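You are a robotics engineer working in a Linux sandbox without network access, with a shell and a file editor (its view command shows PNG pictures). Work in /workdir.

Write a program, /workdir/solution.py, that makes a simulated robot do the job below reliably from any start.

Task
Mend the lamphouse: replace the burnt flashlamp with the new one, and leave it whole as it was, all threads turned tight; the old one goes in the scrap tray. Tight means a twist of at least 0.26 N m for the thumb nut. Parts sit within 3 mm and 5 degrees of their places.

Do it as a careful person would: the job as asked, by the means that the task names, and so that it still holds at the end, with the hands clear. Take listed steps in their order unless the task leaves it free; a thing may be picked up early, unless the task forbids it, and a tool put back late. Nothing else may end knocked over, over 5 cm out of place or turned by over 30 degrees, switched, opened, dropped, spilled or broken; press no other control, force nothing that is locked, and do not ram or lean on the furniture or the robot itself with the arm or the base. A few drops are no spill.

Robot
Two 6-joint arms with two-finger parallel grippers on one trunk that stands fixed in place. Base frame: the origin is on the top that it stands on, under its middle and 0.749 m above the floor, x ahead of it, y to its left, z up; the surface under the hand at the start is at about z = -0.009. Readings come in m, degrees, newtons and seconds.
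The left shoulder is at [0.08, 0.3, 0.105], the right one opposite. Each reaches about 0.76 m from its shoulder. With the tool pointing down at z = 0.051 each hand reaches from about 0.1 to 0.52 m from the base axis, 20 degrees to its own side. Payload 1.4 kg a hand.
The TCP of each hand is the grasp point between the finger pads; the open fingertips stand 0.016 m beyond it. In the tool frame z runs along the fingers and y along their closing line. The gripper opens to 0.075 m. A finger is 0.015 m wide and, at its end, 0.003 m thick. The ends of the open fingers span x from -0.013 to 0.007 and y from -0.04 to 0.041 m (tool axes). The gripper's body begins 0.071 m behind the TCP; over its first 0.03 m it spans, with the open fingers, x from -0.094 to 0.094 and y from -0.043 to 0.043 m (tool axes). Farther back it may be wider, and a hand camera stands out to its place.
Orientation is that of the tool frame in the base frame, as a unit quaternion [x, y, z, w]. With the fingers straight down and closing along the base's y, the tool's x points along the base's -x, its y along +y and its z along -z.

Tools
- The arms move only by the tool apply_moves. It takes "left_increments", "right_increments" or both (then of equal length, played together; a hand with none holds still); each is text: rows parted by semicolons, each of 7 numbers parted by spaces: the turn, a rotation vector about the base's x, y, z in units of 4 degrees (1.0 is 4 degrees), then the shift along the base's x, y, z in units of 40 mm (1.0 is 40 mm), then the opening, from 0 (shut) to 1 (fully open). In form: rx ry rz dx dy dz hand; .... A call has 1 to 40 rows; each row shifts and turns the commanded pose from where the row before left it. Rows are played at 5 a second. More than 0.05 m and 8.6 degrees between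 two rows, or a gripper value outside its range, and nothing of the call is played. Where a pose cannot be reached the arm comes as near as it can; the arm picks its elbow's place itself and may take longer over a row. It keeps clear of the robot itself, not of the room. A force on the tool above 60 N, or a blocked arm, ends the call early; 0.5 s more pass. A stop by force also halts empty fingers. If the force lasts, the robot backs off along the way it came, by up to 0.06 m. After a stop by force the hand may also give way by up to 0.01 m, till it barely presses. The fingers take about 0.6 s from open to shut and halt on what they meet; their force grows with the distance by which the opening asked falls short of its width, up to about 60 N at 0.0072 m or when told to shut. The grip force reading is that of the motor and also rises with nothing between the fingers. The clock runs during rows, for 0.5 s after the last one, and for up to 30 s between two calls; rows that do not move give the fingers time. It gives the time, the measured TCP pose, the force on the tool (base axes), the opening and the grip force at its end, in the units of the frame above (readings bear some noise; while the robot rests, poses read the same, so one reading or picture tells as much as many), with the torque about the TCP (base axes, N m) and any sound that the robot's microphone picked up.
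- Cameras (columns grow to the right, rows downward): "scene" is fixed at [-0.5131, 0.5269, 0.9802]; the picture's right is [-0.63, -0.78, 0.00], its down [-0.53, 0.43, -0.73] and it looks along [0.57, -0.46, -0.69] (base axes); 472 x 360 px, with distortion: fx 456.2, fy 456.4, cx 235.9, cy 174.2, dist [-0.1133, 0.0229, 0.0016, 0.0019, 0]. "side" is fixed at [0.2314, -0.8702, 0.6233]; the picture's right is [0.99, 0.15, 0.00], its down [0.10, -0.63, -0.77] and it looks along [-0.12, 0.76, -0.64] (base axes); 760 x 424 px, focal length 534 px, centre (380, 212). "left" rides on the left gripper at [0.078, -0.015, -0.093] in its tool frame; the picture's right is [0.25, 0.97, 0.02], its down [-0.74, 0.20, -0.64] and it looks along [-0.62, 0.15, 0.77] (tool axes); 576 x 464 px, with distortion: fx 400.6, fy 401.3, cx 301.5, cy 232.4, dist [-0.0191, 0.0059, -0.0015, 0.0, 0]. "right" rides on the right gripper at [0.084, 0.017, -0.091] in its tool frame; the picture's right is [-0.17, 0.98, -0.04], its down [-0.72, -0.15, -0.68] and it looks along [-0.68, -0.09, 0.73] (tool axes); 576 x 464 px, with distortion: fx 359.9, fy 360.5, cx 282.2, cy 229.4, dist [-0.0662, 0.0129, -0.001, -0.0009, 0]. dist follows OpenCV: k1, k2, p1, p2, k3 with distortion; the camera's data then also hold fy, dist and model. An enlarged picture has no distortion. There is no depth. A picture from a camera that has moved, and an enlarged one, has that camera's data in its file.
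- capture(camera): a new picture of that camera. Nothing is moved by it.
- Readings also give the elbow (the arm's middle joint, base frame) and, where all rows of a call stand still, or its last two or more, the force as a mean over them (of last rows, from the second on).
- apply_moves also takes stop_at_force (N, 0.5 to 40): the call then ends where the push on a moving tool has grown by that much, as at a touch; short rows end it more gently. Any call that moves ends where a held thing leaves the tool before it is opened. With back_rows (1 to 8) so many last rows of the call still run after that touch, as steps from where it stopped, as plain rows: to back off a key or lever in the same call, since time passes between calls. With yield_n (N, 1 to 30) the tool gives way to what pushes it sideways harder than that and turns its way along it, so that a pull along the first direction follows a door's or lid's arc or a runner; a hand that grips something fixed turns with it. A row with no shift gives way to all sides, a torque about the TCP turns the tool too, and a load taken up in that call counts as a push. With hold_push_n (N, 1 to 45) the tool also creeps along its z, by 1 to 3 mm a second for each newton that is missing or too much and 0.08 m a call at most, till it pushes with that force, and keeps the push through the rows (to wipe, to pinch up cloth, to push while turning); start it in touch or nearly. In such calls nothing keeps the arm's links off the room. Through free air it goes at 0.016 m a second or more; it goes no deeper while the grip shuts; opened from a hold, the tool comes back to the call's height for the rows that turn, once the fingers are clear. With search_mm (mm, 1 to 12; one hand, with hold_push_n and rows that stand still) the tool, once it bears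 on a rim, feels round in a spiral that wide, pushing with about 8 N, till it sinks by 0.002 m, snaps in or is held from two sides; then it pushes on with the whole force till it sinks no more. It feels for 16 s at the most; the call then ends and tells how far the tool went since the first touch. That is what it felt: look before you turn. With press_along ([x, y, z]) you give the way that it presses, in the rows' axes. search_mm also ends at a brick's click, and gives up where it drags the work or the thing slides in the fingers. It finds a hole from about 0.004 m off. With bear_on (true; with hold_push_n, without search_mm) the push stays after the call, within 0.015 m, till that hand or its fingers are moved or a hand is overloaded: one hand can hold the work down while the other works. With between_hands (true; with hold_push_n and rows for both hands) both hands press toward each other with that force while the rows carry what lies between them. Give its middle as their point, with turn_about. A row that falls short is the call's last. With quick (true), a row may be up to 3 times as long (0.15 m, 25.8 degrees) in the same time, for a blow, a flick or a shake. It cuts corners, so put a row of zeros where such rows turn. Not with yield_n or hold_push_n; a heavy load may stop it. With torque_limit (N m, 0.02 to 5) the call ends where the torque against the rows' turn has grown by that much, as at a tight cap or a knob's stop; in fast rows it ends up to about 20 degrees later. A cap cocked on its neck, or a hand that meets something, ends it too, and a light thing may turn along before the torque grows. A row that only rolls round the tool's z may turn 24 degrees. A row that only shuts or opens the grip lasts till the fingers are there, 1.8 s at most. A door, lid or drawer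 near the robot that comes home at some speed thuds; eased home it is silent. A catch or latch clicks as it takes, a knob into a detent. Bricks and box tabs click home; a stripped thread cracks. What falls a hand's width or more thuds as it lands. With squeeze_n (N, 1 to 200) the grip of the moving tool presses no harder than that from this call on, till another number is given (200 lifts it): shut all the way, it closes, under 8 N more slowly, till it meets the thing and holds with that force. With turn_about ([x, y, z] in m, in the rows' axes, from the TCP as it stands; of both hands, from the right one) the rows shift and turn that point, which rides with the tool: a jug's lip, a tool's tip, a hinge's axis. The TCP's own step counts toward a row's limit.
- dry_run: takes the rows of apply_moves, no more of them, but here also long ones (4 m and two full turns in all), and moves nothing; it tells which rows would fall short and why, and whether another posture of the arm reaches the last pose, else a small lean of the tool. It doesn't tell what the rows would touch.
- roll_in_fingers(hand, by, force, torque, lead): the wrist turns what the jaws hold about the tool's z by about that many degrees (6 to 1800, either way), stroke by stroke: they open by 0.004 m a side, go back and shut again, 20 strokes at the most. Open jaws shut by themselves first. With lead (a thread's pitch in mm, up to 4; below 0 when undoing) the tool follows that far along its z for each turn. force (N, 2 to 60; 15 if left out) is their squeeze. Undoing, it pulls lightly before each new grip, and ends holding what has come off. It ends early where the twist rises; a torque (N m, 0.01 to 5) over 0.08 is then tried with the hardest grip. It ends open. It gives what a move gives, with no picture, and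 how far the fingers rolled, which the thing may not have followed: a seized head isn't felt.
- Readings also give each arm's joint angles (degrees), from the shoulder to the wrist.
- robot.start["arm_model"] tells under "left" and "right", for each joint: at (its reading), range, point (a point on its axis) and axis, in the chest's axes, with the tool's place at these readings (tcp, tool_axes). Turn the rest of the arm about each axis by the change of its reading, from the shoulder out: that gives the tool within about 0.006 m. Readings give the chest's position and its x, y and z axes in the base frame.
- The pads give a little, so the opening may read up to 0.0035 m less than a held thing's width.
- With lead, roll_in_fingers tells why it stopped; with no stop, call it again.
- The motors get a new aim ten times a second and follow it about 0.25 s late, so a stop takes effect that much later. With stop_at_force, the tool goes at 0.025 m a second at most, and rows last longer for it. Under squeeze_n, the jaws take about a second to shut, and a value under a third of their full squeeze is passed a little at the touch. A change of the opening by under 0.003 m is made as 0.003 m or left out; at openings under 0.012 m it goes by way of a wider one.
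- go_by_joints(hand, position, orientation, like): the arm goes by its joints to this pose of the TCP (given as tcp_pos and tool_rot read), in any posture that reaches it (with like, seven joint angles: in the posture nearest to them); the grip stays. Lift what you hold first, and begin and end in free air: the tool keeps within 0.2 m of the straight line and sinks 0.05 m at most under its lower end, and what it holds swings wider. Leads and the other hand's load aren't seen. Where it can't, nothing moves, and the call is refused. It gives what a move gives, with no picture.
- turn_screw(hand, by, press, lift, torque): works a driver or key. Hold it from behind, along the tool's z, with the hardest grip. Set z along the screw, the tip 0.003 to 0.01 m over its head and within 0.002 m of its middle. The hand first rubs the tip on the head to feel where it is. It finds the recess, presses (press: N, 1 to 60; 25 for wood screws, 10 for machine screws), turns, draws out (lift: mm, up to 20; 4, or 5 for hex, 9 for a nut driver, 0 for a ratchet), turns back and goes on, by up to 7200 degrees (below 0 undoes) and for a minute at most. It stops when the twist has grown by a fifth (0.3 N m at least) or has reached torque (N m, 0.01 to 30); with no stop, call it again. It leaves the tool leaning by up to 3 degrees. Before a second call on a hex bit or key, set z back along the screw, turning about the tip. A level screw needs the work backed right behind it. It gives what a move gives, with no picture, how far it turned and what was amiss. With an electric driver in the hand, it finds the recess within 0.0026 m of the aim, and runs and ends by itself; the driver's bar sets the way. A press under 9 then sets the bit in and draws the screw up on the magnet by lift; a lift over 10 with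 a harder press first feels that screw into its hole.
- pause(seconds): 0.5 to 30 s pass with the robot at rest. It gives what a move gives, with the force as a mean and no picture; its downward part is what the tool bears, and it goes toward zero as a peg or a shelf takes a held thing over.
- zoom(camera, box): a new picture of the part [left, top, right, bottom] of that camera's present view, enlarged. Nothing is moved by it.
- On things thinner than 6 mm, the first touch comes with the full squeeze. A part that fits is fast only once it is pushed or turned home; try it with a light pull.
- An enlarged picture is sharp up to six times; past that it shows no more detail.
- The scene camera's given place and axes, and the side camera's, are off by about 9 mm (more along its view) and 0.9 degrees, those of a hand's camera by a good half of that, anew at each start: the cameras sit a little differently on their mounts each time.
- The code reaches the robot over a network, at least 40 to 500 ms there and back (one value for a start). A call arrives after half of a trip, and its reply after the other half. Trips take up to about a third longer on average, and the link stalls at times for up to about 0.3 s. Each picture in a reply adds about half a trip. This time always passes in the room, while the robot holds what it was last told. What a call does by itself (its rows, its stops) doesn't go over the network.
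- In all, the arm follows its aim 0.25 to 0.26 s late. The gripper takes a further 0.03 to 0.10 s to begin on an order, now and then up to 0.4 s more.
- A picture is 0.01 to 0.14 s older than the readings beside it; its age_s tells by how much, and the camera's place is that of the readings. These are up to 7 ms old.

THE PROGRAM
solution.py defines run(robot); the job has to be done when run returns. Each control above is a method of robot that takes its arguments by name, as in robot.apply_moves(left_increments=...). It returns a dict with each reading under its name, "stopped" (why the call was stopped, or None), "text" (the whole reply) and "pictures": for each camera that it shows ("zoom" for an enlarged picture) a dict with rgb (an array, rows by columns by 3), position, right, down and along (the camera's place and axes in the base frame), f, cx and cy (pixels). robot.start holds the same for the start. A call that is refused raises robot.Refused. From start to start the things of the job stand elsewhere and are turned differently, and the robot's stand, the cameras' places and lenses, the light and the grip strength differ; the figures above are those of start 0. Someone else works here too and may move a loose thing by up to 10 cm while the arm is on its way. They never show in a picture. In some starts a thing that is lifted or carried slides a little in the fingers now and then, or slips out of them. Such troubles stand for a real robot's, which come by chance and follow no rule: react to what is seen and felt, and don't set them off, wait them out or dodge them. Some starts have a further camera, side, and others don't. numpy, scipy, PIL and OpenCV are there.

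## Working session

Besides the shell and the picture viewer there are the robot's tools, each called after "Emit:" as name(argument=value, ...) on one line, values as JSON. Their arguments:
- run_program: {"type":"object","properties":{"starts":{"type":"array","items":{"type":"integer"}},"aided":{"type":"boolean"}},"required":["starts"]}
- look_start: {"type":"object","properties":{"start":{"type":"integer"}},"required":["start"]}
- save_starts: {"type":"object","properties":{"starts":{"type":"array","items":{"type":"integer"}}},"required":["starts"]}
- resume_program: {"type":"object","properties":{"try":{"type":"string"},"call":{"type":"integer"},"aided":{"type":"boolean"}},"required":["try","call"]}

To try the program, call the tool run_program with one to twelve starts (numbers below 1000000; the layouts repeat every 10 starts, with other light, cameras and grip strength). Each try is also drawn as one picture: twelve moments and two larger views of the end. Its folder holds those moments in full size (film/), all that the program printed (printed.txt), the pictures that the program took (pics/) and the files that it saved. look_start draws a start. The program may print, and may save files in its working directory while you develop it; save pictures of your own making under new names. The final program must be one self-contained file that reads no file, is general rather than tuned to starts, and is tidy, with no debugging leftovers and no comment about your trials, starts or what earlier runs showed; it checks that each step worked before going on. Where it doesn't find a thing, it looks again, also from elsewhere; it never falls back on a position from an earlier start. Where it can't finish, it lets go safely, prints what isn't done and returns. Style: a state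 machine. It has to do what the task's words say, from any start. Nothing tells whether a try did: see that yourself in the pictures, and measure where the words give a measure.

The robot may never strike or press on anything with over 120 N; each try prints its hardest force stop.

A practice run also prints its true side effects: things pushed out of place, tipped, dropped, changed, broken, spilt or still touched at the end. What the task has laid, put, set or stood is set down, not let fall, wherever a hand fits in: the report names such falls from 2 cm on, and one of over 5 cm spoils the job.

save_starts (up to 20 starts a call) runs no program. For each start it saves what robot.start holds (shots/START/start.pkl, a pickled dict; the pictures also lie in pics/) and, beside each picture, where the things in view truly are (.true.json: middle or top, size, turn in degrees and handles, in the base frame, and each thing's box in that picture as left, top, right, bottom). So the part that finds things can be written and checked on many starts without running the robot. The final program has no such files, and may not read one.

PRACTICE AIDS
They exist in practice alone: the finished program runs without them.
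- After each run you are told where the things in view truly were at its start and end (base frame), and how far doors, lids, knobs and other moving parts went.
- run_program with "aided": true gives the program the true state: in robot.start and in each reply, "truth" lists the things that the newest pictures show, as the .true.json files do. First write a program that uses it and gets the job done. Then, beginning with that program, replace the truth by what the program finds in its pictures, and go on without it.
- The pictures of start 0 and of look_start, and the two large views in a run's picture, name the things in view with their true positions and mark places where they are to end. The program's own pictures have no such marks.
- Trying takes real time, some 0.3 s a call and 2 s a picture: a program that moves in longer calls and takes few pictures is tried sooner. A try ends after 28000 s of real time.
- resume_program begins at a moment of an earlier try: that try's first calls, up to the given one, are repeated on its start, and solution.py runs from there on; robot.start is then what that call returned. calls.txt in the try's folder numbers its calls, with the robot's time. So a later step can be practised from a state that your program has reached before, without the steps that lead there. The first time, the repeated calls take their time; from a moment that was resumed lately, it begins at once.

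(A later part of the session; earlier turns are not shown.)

```bash
cd /workdir; ls; ls src dev; wc -l src/*
```

```text
builds
data
dev
pics
runs
shots
solution.py
src
src_v1
start0
view
dev:
ang.py
ang2.py
build.py
cal1.pkl
collect.py
dims.py
e1.py
e2.py
e3.py
e4.py
e5.py
e6.py
e7.py
e8.py
ed.py
exp.py
fake.py
fk.sh
fk_check.py
g.sh
hooks.py
lamp_ref.pkl
lib0.py
mont.py
o.sh
off.py
pics.py
replay.py
slip.py
st.py
summ.py
t1.py
t10.py
t11.py
t12.py
t13.py
t14.py
t15.py
t16.py
t17.py
t18.py
t19.py
t2.py
t20.py
t21.py
t22.py
t3.py
t4.py
t5.py
t6.py
t7.py
t8.py
t9.py
tr.py
tt.py
tw.py
viz.py

src:
10_geometry.py
20_solids.py
25_shapes.py
30_vision.py
40_belief.py
50_arm.py
55_view.py
60_room.py
70_eyes.py
80_hands.py
85_spanner.py
90_job.py
   118 src/10_geometry.py
   137 src/20_solids.py
   153 src/25_shapes.py
   173 src/30_vision.py
   206 src/40_belief.py
   253 src/50_arm.py
    91 src/55_view.py
   174 src/60_room.py
   184 src/70_eyes.py
   337 src/80_hands.py
   197 src/85_spanner.py
   169 src/90_job.py
  2192 total
```

```bash
cd /workdir; cat src/90_job.py
```

```text
# ----------------------------------------------------------------------------- the job

class Job:
    """The state machine. A state does one step, checks it and names the next state."""

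    TRIES = 5
    STATES = [
        ("find the things", lambda job, room: job.survey()),
        ("loosen the first thumb nut", lambda job, room: job.loosen(room.nuts[0])),
        ("loosen the second thumb nut", lambda job, room: job.loosen(room.nuts[1])),
        ("take off the second thumb nut", lambda job, room: job.take_off(room.nuts[1])),
        ("take off the first thumb nut", lambda job, room: job.take_off(room.nuts[0])),
        ("lift off the clamp plate", lambda job, room: job.lift_off(room.plate)),
        ("lift off the reflector hood", lambda job, room: job.lift_off(room.hood)),
        ("lay the burnt flashlamp in the scrap tray", lambda job, room: job.scrap()),
        ("fit the new flashlamp", lambda job, room: job.fit(room.new_lamp)),
        ("fit the reflector hood", lambda job, room: job.fit(room.hood)),
        ("fit the clamp plate", lambda job, room: job.fit(room.plate)),
        ("screw on the first thumb nut", lambda job, room: job.screw_on(room.nuts[0])),
        ("screw on the second thumb nut", lambda job, room: job.screw_on(room.nuts[1])),
        ("draw the second thumb nut snug", lambda job, room: job.tighten(room.nuts[1], SNUG)),
        ("tighten the first thumb nut", lambda job, room: job.tighten(room.nuts[0], TIGHT)),
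        ("tighten the second thumb nut", lambda job, room: job.tighten(room.nuts[1], TIGHT)),
        ("try both thumb nuts again", lambda job, room: job.try_nuts()),
        ("look the work over", lambda job, room: job.look_over()),
        ("take the hands away", lambda job, room: job.withdraw()),
    ]

    def __init__(self, robot):
        self.robot, self.room = robot, Room(robot)
        self.eyes = Eyes(self.room)
        self.hands = Hands(self.room, self.eyes)
        self.state, self.failures = 0, 0

    def survey(self):
        room = self.room
        for part in (room.old_lamp, room.hood, room.plate):
            part.put(room.body, part.seat, IN_SEAT)
        for nut in room.nuts:
            nut.put(room.body, raised(nut.seat, 0.0004 - THREAD), spread((0.1, 0.1, 0.8), 0.2))
        room.new_lamp.put(room.cradle, pose(CRADLE_Z * EZ), spread((1.5, 0.7, 0.3), (0.2, 0.2, 0.8)))
        self.eyes.survey()
        for part in (room.plate, room.hood):
            self.hands.book(part)

    def spanner(self, nut):
        """A hand for twisting a nut hard; the other one helps if the lamphouse has proved to slide."""
        spanner, (first, second) = Spanner(self.hands, nut), self.room.nuts
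        return spanner.braced(second if nut is first else first) if self.room.slippery else spanner.alone()

    def loosen(self, nut):
        spanner = self.spanner(nut)
        spanner.loosen()
        spanner.let_go()

    def take_off(self, nut):
        if nut.parent is self.room.body:
            Spanner(self.hands, nut).alone().undo()
        self.lift_off(nut)

    def lift_off(self, part):
        if part.parent is not self.room.belief:
            self.hands.bring(part, self.room.belief, *self.hands.parking(part))

    def scrap(self):
        if self.room.old_lamp.parent is not self.room.tray:
            along, askew, end = combinations([-0.008, 0, 0.008], np.arange(-20, 21, 10) * DEG, [0, np.pi])
            self.hands.bring(self.room.old_lamp, self.room.tray, flat(np.outer(along, EX) + TRAY_Z * EZ, askew + end),
                             40 * np.abs(along) + np.abs(askew))

    def seated(self, part):
        """Whether a part is believed to lie in its place, which for a nut is anywhere on its thread."""
        if part.parent is not self.room.body:
            return False
        miss = np.abs(offset(self.room.body.spot(part.seat @ part.turns), part.pose())).min(0)
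        if part in self.room.nuts:
            return (miss < spread((2, 2, 7.5), (5, 5, 180))).all()
        return (miss < spread(2.2, (180 if part is self.room.new_lamp else 3, 1.5, 2))).all()

    def fit(self, part):
        if not self.seated(part):
            self.hands.bring(part, self.room.body, part.seat @ part.turns)
        if not self.seated(part):
            raise Trouble(f"the {part.name} doesn't sit right")

    def screw_on(self, nut):
        """Leaves a nut a little short of the clamp plate, which one tight nut would tip over the hood's end."""
        self.fit(nut)
        spanner = Spanner(self.hands, nut).alone()
        spanner.run_down(0.0013)
        if spanner.height() > 0.003:
            spanner.undo()
            raise Trouble(f"the {nut.name} doesn't take the thread")
        spanner.let_go()

    def tighten(self, nut, twist):
        """Tells how far the nut had to be turned."""
        spanner = self.spanner(nut)
        turned = spanner.draw_to(twist)
        if spanner.let_go() > 0.002:
            raise Trouble(f"the {nut.name} doesn't bear on the clamp plate")
        return turned

    def try_nuts(self):
        """Goes from nut to nut till they give no more, since tightening the one can ease the other."""
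        for count, nut in enumerate(3 * self.room.nuts):
            if self.tighten(nut, TIGHT) < 28 * DEG and count:
                return
        raise Trouble("the thumb nuts keep giving")

    def look_over(self):
        for part in (self.room.old_lamp, self.room.plate):
            self.hands.refind(self.eyes.nearest_arm(part.pose()[:3, 3]), part)
        for part in (self.room.plate, *self.room.nuts):
            if not self.seated(part):
                raise Trouble(f"the {part.name} doesn't sit right")

    def withdraw(self):
        for arm in self.room.arms:
            self.room.rest(arm)

    def recover(self):
        """Takes the hands up, and finds again what has got lost. After a second failure, it empties the hands."""
        self.room.bracing = None
        for arm in self.room.arms:
            if arm.held and not self.hands.holding(arm, arm.held):
                self.hands.seek(arm)
            else:
                self.hands.back_off(arm)
            if arm.held and self.failures > 1:
                self.hands.set_aside(arm)
        for thing in self.room.things:
            if thing.parent is None and thing.mark:
                self.eyes.find(thing)

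    def attempt(self, name, action):
        """Tells whether an action went well."""
        try:
            action()
            return True
        except (Trouble, self.robot.Refused) as trouble:
            print(f"While trying to {name}: {trouble}.")
            self.hands.mishaps.append((self.room.working, self.room.working.q))
            return False

    def step(self):
        name, action = self.STATES[self.state]
        ready = not self.failures or self.attempt("get ready again", self.recover)
        if ready and self.attempt(name, lambda: action(self, self.room)):
            self.state, self.failures = self.state + 1, 0
        else:
            self.failures += 1

    def give_up(self):
        for name, action in (("free the hands", self.recover), ("take the hands away", self.withdraw)):
            any(self.attempt(name, action) for _ in range(2))
        print("Not done: " + "; ".join(name for name, _ in self.STATES[self.state:-1]) + ".")

    def run(self):
        while self.state < len(self.STATES) and self.failures < self.TRIES:
            self.step()
        if self.failures:
            self.give_up()
        else:
            print("The lamphouse is mended.")


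def run(robot):
    Job(robot).run()
```

```bash
cd /workdir; cat src/10_geometry.py src/25_shapes.py src/50_arm.py
```

```text
import cv2
import numpy as np
from scipy import ndimage
from scipy.sparse.csgraph import dijkstra
from scipy.spatial import ConvexHull
from scipy.spatial.distance import cdist
from scipy.spatial.transform import Rotation

MM = 0.001
DEG = np.pi / 180
TURN = 2 * np.pi
EX, EY, EZ = np.eye(3)


class Trouble(Exception):
    """A step did not work out."""


# ----------------------------------------------------------------------------- rigid motions
# Poses are 4 x 4 matrices. These functions also take stacks of their arguments.

def rot(v):
    v = np.asarray(v, float)
    return Rotation.from_rotvec(v.reshape(-1, 3)).as_matrix().reshape(v.shape + (3,))


def rotvec(R):
    w = np.stack([R[..., 2, 1] - R[..., 1, 2], R[..., 0, 2] - R[..., 2, 0], R[..., 1, 0] - R[..., 0, 1]], -1)
    return unit(w) * np.arctan2(norm(w), R[..., 0, 0] + R[..., 1, 1] + R[..., 2, 2] - 1)[..., None]


def pose(p=(0, 0, 0), R=np.eye(3)):
    T = np.zeros(np.broadcast_shapes(np.shape(p)[:-1], R.shape[:-2]) + (4, 4))
    T[..., :3, :3], T[..., :3, 3], T[..., 3, 3] = R, p, 1
    return T


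def inv(T):
    R = T[..., :3, :3].swapaxes(-1, -2)
    return pose(-(R @ T[..., :3, 3:])[..., 0], R)


def nudge(d):
    """The pose that shifts by d[:3] and turns by d[3:]."""
    return pose(d[..., :3], rot(d[..., 3:]))


def offset(A, B):
    """The d for which A @ nudge(d) is B."""
    D = inv(A) @ B
    return np.concatenate([D[..., :3, 3], rotvec(D)], -1)


def apply(T, points):
    return np.asarray(points) @ T[..., :3, :3].swapaxes(-1, -2) + (T[..., None, :3, 3] if T.ndim > 2 else T[:3, 3])


def spin(axis, angle):
    return pose(R=rot(np.multiply.outer(angle, axis)))


def flat(p, yaw):
    return pose(p) @ spin(EZ, yaw)


def downward(p, yaw):
    """A tool pose that points down, with its camera toward yaw."""
    return flat(p, yaw) @ spin(EX, np.pi)


def raised(T, height):
    return pose(np.multiply.outer(height, EZ)) @ T


def spun_like(T, axis, model):
    """T, turned about its own axis so that it lies as much like the model as it can."""
    first = np.roll(axis, 1)
    second, D = np.cross(axis, first), (inv(T) @ model)[:3, :3]
    return T @ spin(axis, np.arctan2(second @ D @ first - first @ D @ second, first @ D @ first + second @ D @ second))


def between(A, B, shift, turn=7 * DEG):
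    """Poses along the straight way from A to B, without A."""
    d = offset(A, B)
    count = int(max(norm(d[:3]) / shift, norm(d[3:]) / turn)) + 1
    return A @ nudge(np.outer(np.arange(1, count + 1) / count, d))


def bearing(v):
    return np.arctan2(v[..., 1], v[..., 0])


def wrap(angle, period=TURN):
    return (angle + period / 2) % period - period / 2


def norm(v):
    return np.linalg.norm(v, axis=-1)


def unit(v):
    return v / (norm(v)[..., None] + 1e-30)


def ramp(x, low, high):
    return np.clip((x - low) / (high - low), 0, 1)


def combinations(*choices):
    """One column for each list of choices, with a row for every way to combine them."""
    return [grid.ravel() for grid in np.meshgrid(*choices, indexing="ij")]


def spread(shift, turn):
    """Six standard deviations from millimetres and degrees, each one number or three."""
    return np.concatenate([np.ones(3) * shift * MM, np.ones(3) * turn * DEG])


# Measures of the lamphouse at scale 1, in metres. A part's frame lies under its middle, with x along
# its length; a lamp's frame lies on its axis.
STUD_X = 0.085
STUD_TOP = 0.0813
LAMP_Z = 0.048
HOOD_Z = 0.034
PLATE_Z = 0.062
NUT_Z = 0.070
CRADLE_Z = 0.020
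TRAY_Z = 0.011
PITCH = 0.001
THREAD = 0.0055


def pockets(solid, x, y, z, stuff):
    """Adds the two pockets that take a lamp's caps."""
    for end in (-1, 1):
        solid.box((end * x[0], end * x[2]), (-y[1], y[1]), z[:2], stuff, 0.5, foot=1)
        solid.box((end * x[1], end * x[2]), (-y[1], y[1]), z[1:], stuff, 0.5)
        for side in (-1, 1):
            solid.box((end * x[0], end * x[1]), (side * y[0], side * y[1]), z[1:], stuff, 0.5)
    return solid


def body_shape():
    body = Solid().box((-115, 115), (-44.8, 44.8), (0.5, 11.5), DARK, foot=0.3)
    body.box((-100, 100), (-26, 26), (11.5, 34), PLAIN)
    for end in (-1, 1):
        body.rod((end * 85, 0, 34), (end * 85, 0, 80.3), 3, PLAIN, 0.6, rims=(0, 0))
        body.ring((end * 85, 0, 81.3), EZ, 2, PLAIN, hole=True)
        body.rod((end * 70, 26, 20.2), (end * 70, 41.4, 20.2), 4.25, GOLD, rims=(0, 1))
        body.line((-40, end * 6.1, 34), (40, end * 6.1, 34), EZ, EZ, PLAIN, 0.5)
        body.line((end * 39.7, -26, 34), (end * 39.7, 26, 34), EZ, EZ, PLAIN, 0.5)
    return pockets(body, (45.25, 60.95, 63.9), (6.65, 9.3), (34, 42.5, 49), GOLD)


def cradle_shape():
    cradle = Solid().box((-70, 70), (-23.9, 23.9), (0.5, 4.8), BLUE, foot=0.3)
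    return pockets(cradle, (46.1, 62.1, 66), (7.05, 10.9), (4.8, 14, 20), BLUE)


def lamp_shape():
    lamp = Solid().rod((-42, 0, 0), (42, 0, 0), 5, PLAIN, 0.6, rims=(0, 0))
    for end in (-1, 1):
        lamp.rod((end * 42.9, 0, 0), (end * 58.9, 0, 0), 5.9, PLAIN, bevel=1).ring((end * 60, 0, 0), end * EX, 5, PLAIN)
    return lamp


def hood_shape():
    return Solid().box((-71, 71), (-16.85, 16.85), (0, 27.8), GOLD, foot=0.3)


def plate_shape():
    plate = Solid().box((-100, 100), (-21.9, 21.9), (0.3, 8), ORANGE, foot=0.7)
    for y in (-13.5, -4.5, 4.5, 13.5):
        plate.box((-45, 45), (y - 1.35, y + 1.35), (8, 18), ORANGE, 0.4)
    for x in (-85, 85):
        plate.ring((x, 0, 8), EZ, 3.9, PLAIN, hole=True)
    return plate


def nut_shape():
    nut = Solid().rod((0, 0, 5.9), (0, 0, 16), 13.7, DARK).rod((0, 0, 0), (0, 0, 5.9), 7, DARK, 0.3, rims=(1, 0))
    return nut.ring((0, 0, 16.3), EZ, 3.1, DARK, hole=True)


def tray_shape():
    tray = Solid().box((-87, 87), (-47.5, 47.5), (0, 3), RED, 0)
    for side in (-1, 1):
        tray.box((side * 83, side * 87), (-47.5, 47.5), (0, 27), RED, 0)
        tray.box((-87, 87), (side * 43.5, side * 47.5), (0, 27), RED, 0)
        for z, face, weight in ((27, EZ, 0.6), (1, -EZ, 0.2)):
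            tray.line((-78, side * 47.5, z), (78, side * 47.5, z), face, side * EY, RED, weight)
            tray.line((side * 87, -39, z), (side * 87, 39, z), face, side * EX, RED, weight)
    return tray


# The leaflet is an A3 sheet on a stand. LEAFLET_INK tells how dark its print is, in squares of 15 mm.
LEAFLET_LEAN = 28 * DEG
LEAFLET_INK = """
    ..11212..1222121221.........
    .222322112221222221.........
    .2...1231.....3....214...12.
    .1...122...1..2...1122...11.
    ............................
    .........1.....131....542...
    .142....1221...2454...24651.
    .465431134321.23323..23333..
    ...2563...2331..23331.23423.
    .........................2..
    11....1...........111....1..
    23...481.........122312222..
    11...11..52.................
    ..1......57752....111111111.
    ..2.....24667753.1767777767.
    .14433.167655663.1776666677.
    .34333...147754441766777677.
    ..13432.....2575..233333333.
    .....1...........1..........
    ............................
"""


def on_leaflet(across, up):
    return np.stack(np.broadcast_arrays(across, up * np.sin(LEAFLET_LEAN) - 96.5, up * np.cos(LEAFLET_LEAN) + 1), -1)


def leaflet_shape():
    face = np.array([0, -np.cos(LEAFLET_LEAN), np.sin(LEAFLET_LEAN)])
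    leaflet = Solid().hull([corner for x in (-210, 210)
                            for corner in (on_leaflet(x, 0), on_leaflet(x, 297), (x, 96.5, 0))], PLAIN)
    for left, right, low, high in ((-210, 210, 0, 297), (-201, 201, 7, 267), (-101.5, 52, 7, 138), (58, 195.5, 38, 92)):
        corners = on_leaflet(np.array([left, right, right, left]), np.array([low, low, high, high]))
        for k in range(4):
            leaflet.line(corners[k - 1], corners[k], face, face, PLAIN, 0.3)
    return leaflet


def stand_shape():
    """The robot's own mast and the feet of its arms, in the base frame."""
    stand = Solid().rod((0, 0, -10), (0, 0, 50), 55, HAND, 0).rod((0, 0, 50), (0, 0, 115), 50, HAND, 0)
    stand.hull([(x + back, y, z) for x in (-24, 32) for y in (-28, 28) for back, z in ((0, 90), (-170, 600))], HAND)
    for y in (-300, 300):
        stand.box((22, 98), (y - 102, y + 102), (-10, 26), HAND, 0).rod((60, y, 26), (60, y, 140), 42, HAND, 0)
    return stand


def finger_shape(gap):
    """Both fingers and the rail above them, in the tool's frame."""
    sections = [(16, 7.4, -2.5, -0.83, 1.65, 0), (14, 7.7, -5.8, -0.83, 2.08, 0),
                (-11, 8.5, -27.3, -0.2, 6.32, 0.44), (-51.2, 9.6, -64.3, 2.92, 22.94, 1.43)]
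    fingers, half = Solid(), gap / 2 / MM
    for side in (-1, 1):
        end, tip, waist, root = [[(front, side * (half + inner), z), (front - bevel, side * (half + outer), z),
                                  (back, side * (half + outer), z), (back, side * (half + inner), z)]
                                 for z, front, back, inner, outer, bevel in sections]
        fingers.taper(end, tip, HAND, end=1).taper(tip, waist, HAND).taper(waist, root, HAND, 0.5)
        fingers.box((-105, 10.6), (side * half, side * (half + 24)), (-61, -51), HAND, 0)
    return fingers.box((-95, 9), (-45, 45), (-80, -55), HAND, 0)


def hand_balls(gap, camera_y):
    """Rows of centre and radius of balls that cover a hand, in the tool's frame."""
    half = gap / 2 / MM
    finger = [(3, 1, 17, 3.2), (-7, 1, 15, 3.2), (3, 1, 6, 5), (-10, 1, 6, 5), (3, 3, -8, 6), (-10, 3, -8, 6),
              (-22, 3, -8, 6), (0, 7, -28, 10), (-20, 7, -28, 10), (-38, 7, -28, 10),
              (-2, 12, -56, 17), (-32, 12, -56, 17), (-62, 12, -56, 17), (-93, 12, -58, 17)]
    balls = [(x, side * (half + y), z, radius) for side in (-1, 1) for x, y, z, radius in finger]
    balls += [(x, y, -80, 28) for x in (-75, -42, -10) for y in (-22, 22)]
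    balls += [(-44, 0, -120, 40), (-44, 0, -160, 40), (35, camera_y / MM / 2, -115, 20), (88, camera_y / MM, -102, 24)]
    return np.array(balls) * MM


# ----------------------------------------------------------------------------- the arms

OPEN = 0.075
FINGERTIP = 0.0202


class Arm:
    """One arm. A read pose is what its motors tell; pose() is where the fingers are believed to be.

    The joints are soft and have friction, so they come to rest short of their aim."""

    TO_FINGERS = pose((0, 0.0005, -0.0034))
    SLACK = np.array([0.18, 0, 0, 0.05, 0.08, 0.05]) * DEG
    PLAY = np.array([0.12, 0.06, 0.06, 0.12, 0.12, 0.12]) * DEG
    STIFFNESS = np.array([80, 80, 80, 10, 10, 10])
    WOBBLE = spread(0.25, 0.06)

    def __init__(self, robot, belief, side):
        self.robot, self.belief, self.side, self.name = robot, belief, side, side + " hand"
        model = robot.start["arm_model"][side]
        self.joints = [k for k, axis in enumerate(model["axis"]) if np.any(axis)]
        chest = np.array(robot.start["chest position"]).round(3)
        self.axes = unit(np.array(model["axis"])[self.joints])
        self.points = np.array(model["point"])[self.joints] + chest
        self.origin = np.array(model["at"])[self.joints] * DEG
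        self.limits = np.array(model["range"])[self.joints] * DEG
        self.tool = pose(model["tcp"] + chest, Rotation.from_matrix(np.array(model["tool_axes"]).T).as_matrix())
        self.base = self.points[0] * (1, 1, 0)
        self.zero_slot = belief.add(np.array([1.5, 1, 1, 2, 2, 2]) * DEG)
        self.gain_slot = belief.add([0.005, 0.015, 0.015, 0.015, 0.008, 0.003])
        self.slack_slot = belief.add(np.array([0.06, 0.03, 0.03, 0.07, 0.07, 0.07]) * DEG)
        self.base_slot = belief.add(spread((1, 1, 3), 0.15))
        self.tool_slot = belief.add(spread(1, 0.15))
        self.play_slot = belief.add(self.PLAY)
        self.wobble_slot = belief.add(self.WOBBLE)
        self.q, self.heading, self.sag, self.held = self.origin, np.zeros(6), np.zeros(6), None
        self.take(robot.start)
        self.asked = self.gap
        self.reaim()
        self.camera = Camera(robot, belief, side, self)

    # Where things are for given joint angles

    def links(self, q):
        """How each link has moved from its place in the arm's model."""
        R = rot((q - self.origin)[..., None] * self.axes)
        moved = pose(self.points - (R @ self.points[..., None])[..., 0], R)
        for k in range(1, 6):
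            moved[..., k, :, :] = moved[..., k - 1, :, :] @ moved[..., k, :, :]
        return moved

    def true_links(self, x=None, q=None):
        q, value = self.q if q is None else q, self.belief.value
        true = (q + value(self.zero_slot, x) + value(self.gain_slot, x) * (q - self.origin) + value(self.play_slot, x)
                - (self.SLACK + value(self.slack_slot, x)) * self.heading)
        foot = pose(self.base) @ nudge(value(self.base_slot, x)) @ pose(-self.base)
        return foot[..., None, :, :] @ self.links(true)

    def read_pose(self, q):
        return self.links(q)[..., -1, :, :] @ self.tool

    def fingers(self, x=None):
        value = self.belief.value
        return self.tool @ self.TO_FINGERS @ nudge(value(self.tool_slot, x) + value(self.wobble_slot, x))

    def pose(self, x=None, q=None):
        return self.true_links(x, q)[..., -1, :, :] @ self.fingers(x)

    placed = pose

    def levers(self, links):
        """For each joint, how the tool shifts and turns with it."""
        axes = (links[..., :3, :3] @ self.axes[..., None])[..., 0]
        points = (links[..., :3, :3] @ self.points[..., None])[..., 0] + links[..., :3, 3]
        return np.concatenate([np.cross(axes, (links[..., -1:, :, :] @ self.tool)[..., :3, 3] - points), axes], -1)

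    def solve(self, target, q=None, read=False):
        """The joint readings that bring the fingers to poses; far beyond the limits where there are none."""
        if q is None:
            way, sense = bearing(target[..., :3, 3] - self.base), self.axes[0, 2]
            roll = wrap(bearing(target[..., 0]) - way - np.pi)
            q = np.stack(np.broadcast_arrays(sense * way, 0.2, 1.7, 1.2, np.pi / 2, -sense * roll), -1)
        tool = self.tool if read else self.fingers()
        for _ in range(14):
            links = self.links(q) if read else self.true_links(q=q)
            T = links[..., -1, :, :] @ tool
            miss = np.concatenate([(target - T)[..., :3, 3], rotvec(target @ inv(T))], -1)
            there = np.abs(miss).max(-1, keepdims=True) < 2e-5
            if there.all():
                break
            J = self.levers(links)
            step = np.linalg.solve(J @ J.swapaxes(-1, -2) + 1e-6 * np.eye(6), J @ miss[..., None])[..., 0]
            q = q + step / np.maximum(1, np.abs(step).max(-1, keepdims=True) / 0.5)
        return np.where(there, q, TURN)

    def leeway(self, q):
        """The angle that is left to the nearest joint limit."""
        return np.minimum(q - self.limits[:, 0], self.limits[:, 1] - q).min(-1)

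    def within_limits(self, q, margin):
        return np.clip(q, self.limits[:, 0] + margin, self.limits[:, 1] - margin)

    def limb(self, q, link, count):
        """Points along the upper arm (link 1) or the forearm (link 2)."""
        return apply(self.true_links(q=q)[..., link, :, :], np.linspace(*self.points[link:link + 2], count))

    def forearm(self, q):
        """The centres of balls that cover the forearm and the wrist's motor."""
        motor = apply(self.true_links(q=q)[..., 3, :, :], self.points[4:5])
        return np.concatenate([self.limb(q, 2, 6), motor], -2)

    def balls(self, gap=None):
        return hand_balls(max(self.gap, self.asked) if gap is None else gap, self.camera.mount[1, 3])

    def bulk(self, q, gap=None):
        """The centres and radii of balls that cover the hand and the arm."""
        balls = self.balls(gap)
        centres = np.concatenate([apply(self.pose(q=q), balls[:, :3]), self.limb(q, 1, 6), self.forearm(q)], -2)
        return centres, np.pad(balls[:, 3], (0, 13), constant_values=0.045)

    def hold(self):
        """The pose of the held thing in the tool's frame."""
        return inv(self.pose()) @ self.held.pose()

    def lead_for(self, force, torque=(0, 0, 0), q=None):
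        """How far the aim has to lead for the tool to press in this way."""
        return self.levers(self.true_links(q=q)) @ np.concatenate([force, torque]) / self.STIFFNESS

    def push(self):
        """The force with which the joints press the tool down, friction included."""
        return -np.linalg.solve(self.levers(self.true_links()), self.STIFFNESS * (self.aim - self.q - self.sag))[2]

    # Readings

    def note(self, read):
        self.passes(self.solve(read, self.q, read=True))

    def passes(self, q):
        self.heading = np.clip(self.heading + (q - self.q) / (0.2 * DEG), -1, 1)
        self.q = q

    def take(self, reply, lead_in=None):
        """Takes in the readings of a reply; lead_in is the way that the joints last went."""
        def reading(name):
            return reply[f"{self.side}_{name}"]

        q = self.solve(pose(reading("tcp_pos"), Rotation.from_quat(reading("tool_rot")).as_matrix()),
                       np.array(reading("joint angles"))[self.joints] * DEG, read=True)
        keep = 0.95 * np.exp(-np.abs(q - self.q).max() / (25 * DEG))
        self.belief.loosen(self.play_slot, self.PLAY * np.sqrt(1 - keep ** 2), keep)
        self.belief.loosen(self.wobble_slot, self.WOBBLE * np.sqrt(1 - keep ** 2), keep)
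        self.belief.loosen(self.zero_slot, np.full(6, 0.005 * DEG))
        if lead_in is not None:
            self.passes(q - lead_in)
        self.passes(q)
        self.gap, self.twist = reading("finger_gap"), reading("ft_torque")[2]
        self.solid = finger_shape(self.gap)

    # Moves

    def rows(self, aims, gaps):
        """The text for rows of joint angles and openings, from the present aim on."""
        T = self.read_pose(np.vstack([self.aim, aims]))
        rows = np.column_stack([rotvec(T[1:] @ inv(T[:-1])) / (4 * DEG), np.diff(T[:, :3, 3], axis=0) / 0.04,
                                np.clip(np.broadcast_to(gaps, len(aims)) / OPEN, 0, 1)])
        return {f"{self.side}_increments": "; ".join(" ".join(f"{v:.5f}" for v in row) for row in rows)}

    def play(self, aims, gaps=None, **options):
        """Plays rows of joint angles and openings. Tells why the robot stopped, or None."""
        aims = self.within_limits(np.array(aims), 0.6 * DEG)
        gaps = np.full(len(aims), self.asked if gaps is None else gaps, float)
        jump = offset(self.read_pose(self.aim), self.read_pose(aims[0])) / (3 if options.get("quick") else 1)
        more = int(max(norm(jump[:3]) / 0.045, norm(jump[3:]) / (8 * DEG)))
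        aims = np.vstack([np.linspace(self.aim, aims[0], more + 2)[1:-1], aims])
        gaps = np.pad(gaps, (more, 0), constant_values=self.asked)
        for first in range(0, len(aims), 40):
            some = slice(first, first + 40)
            reply = self.robot.apply_moves(**self.rows(aims[some], gaps[some]), **options)
            last_way = aims[some][-1] - aims[some][-4:][0]
            self.take(reply, last_way * (np.abs(last_way) > DEG))
            self.aim, self.asked = aims[some][-1], gaps[some][-1]
            if reply["stopped"] or any("out of reach" in key for key in reply):
                self.aim, self.adrift = self.q, True
                return reply["stopped"] or "out of reach"
        return None

    def refuses(self, path):
        """Whether the robot would fall short anywhere along a path of joint angles."""
        reply = self.robot.dry_run(**self.rows(path[::-1][::len(path) // 40 + 1][::-1], self.asked))
        return any("fall short" in key for key in reply)

    def reaim(self):
        """In free air: makes the aim known again after a stopped call."""
        angles = np.zeros(7)
        angles[self.joints] = self.q / DEG
        self.aim, self.adrift, here = self.q, False, self.read_pose(self.q)
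        try:
            self.take(self.robot.go_by_joints(hand=self.side, position=here[:3, 3].tolist(), like=angles.tolist(),
                                              orientation=Rotation.from_matrix(here[:3, :3]).as_quat().tolist()))
        except self.robot.Refused:
            self.adrift = True

    def trace(self, poses):
        """Joint angles along poses of the fingers."""
        path = self.solve(poses)
        if self.leeway(path).min() < -DEG:
            raise Trouble(f"the {self.name} can't reach")
        return path

    def upward(self, start, height):
        """Joint angles on the way up from a pose; the tool leans where the wrist can't keep it straight."""
        path = self.solve(between(start, raised(start, height), 0.008))
        path = path[self.leeway(path) > -25 * DEG]
        if not len(path):
            raise Trouble(f"the {self.name} can't reach")
        return self.within_limits(path, 2 * DEG)

    def follow(self, path, **options):
        """Goes along joint angles through free air."""
        fading = np.clip(1 - np.arange(1, len(path) + 1) / 3, 0, 1)[:, None]
        aims = path + self.sag + fading * (self.aim - self.q - self.sag)
        stopped = self.play(np.vstack([aims, path[-1] + self.sag]), **options)
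        if stopped:
            raise Trouble(f"the {self.name} was stopped: {stopped}")

    def move(self, target, pace=0.015, **options):
        """Goes straight to a pose, by pace metres a row."""
        self.follow(self.trace(between(self.pose(), target, pace)), **options)

    def steer(self, target, pace=0.005, free=True):
        """Goes straight to a pose and keeps the aim ahead by what the joints lag.

        In free air, a joint that has to turn back is relieved of its lead at once."""
        path = self.trace(between(self.pose(), target, pace, 4 * DEG))
        lead, miss = self.aim - self.q, path[-1] - self.q
        if free:
            lead = np.where((miss * (lead - self.sag) < 0) & (np.abs(miss) > 0.04 * DEG), self.sag, lead)
        stopped = self.play(np.vstack([path, path[-1]]) + np.clip(lead, -3.5 * DEG, 3.5 * DEG))
        if stopped:
            raise Trouble(f"the {self.name} was stopped: {stopped}")

    def settle(self, target, within=0.5 * MM, tries=6):
        """In free air: creeps on against the joints' friction till the fingers are over or at the target."""
        for _ in range(tries):
            miss = offset(self.pose(), target) * (1, 1, 0.5, 0.03, 0.04, 0.08)
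            if max(norm(miss[:3]), norm(miss[3:])) < within:
                return
            self.steer(target)

    def grip(self, gap, **options):
        self.play([self.aim] * 2, gap, **options)
```

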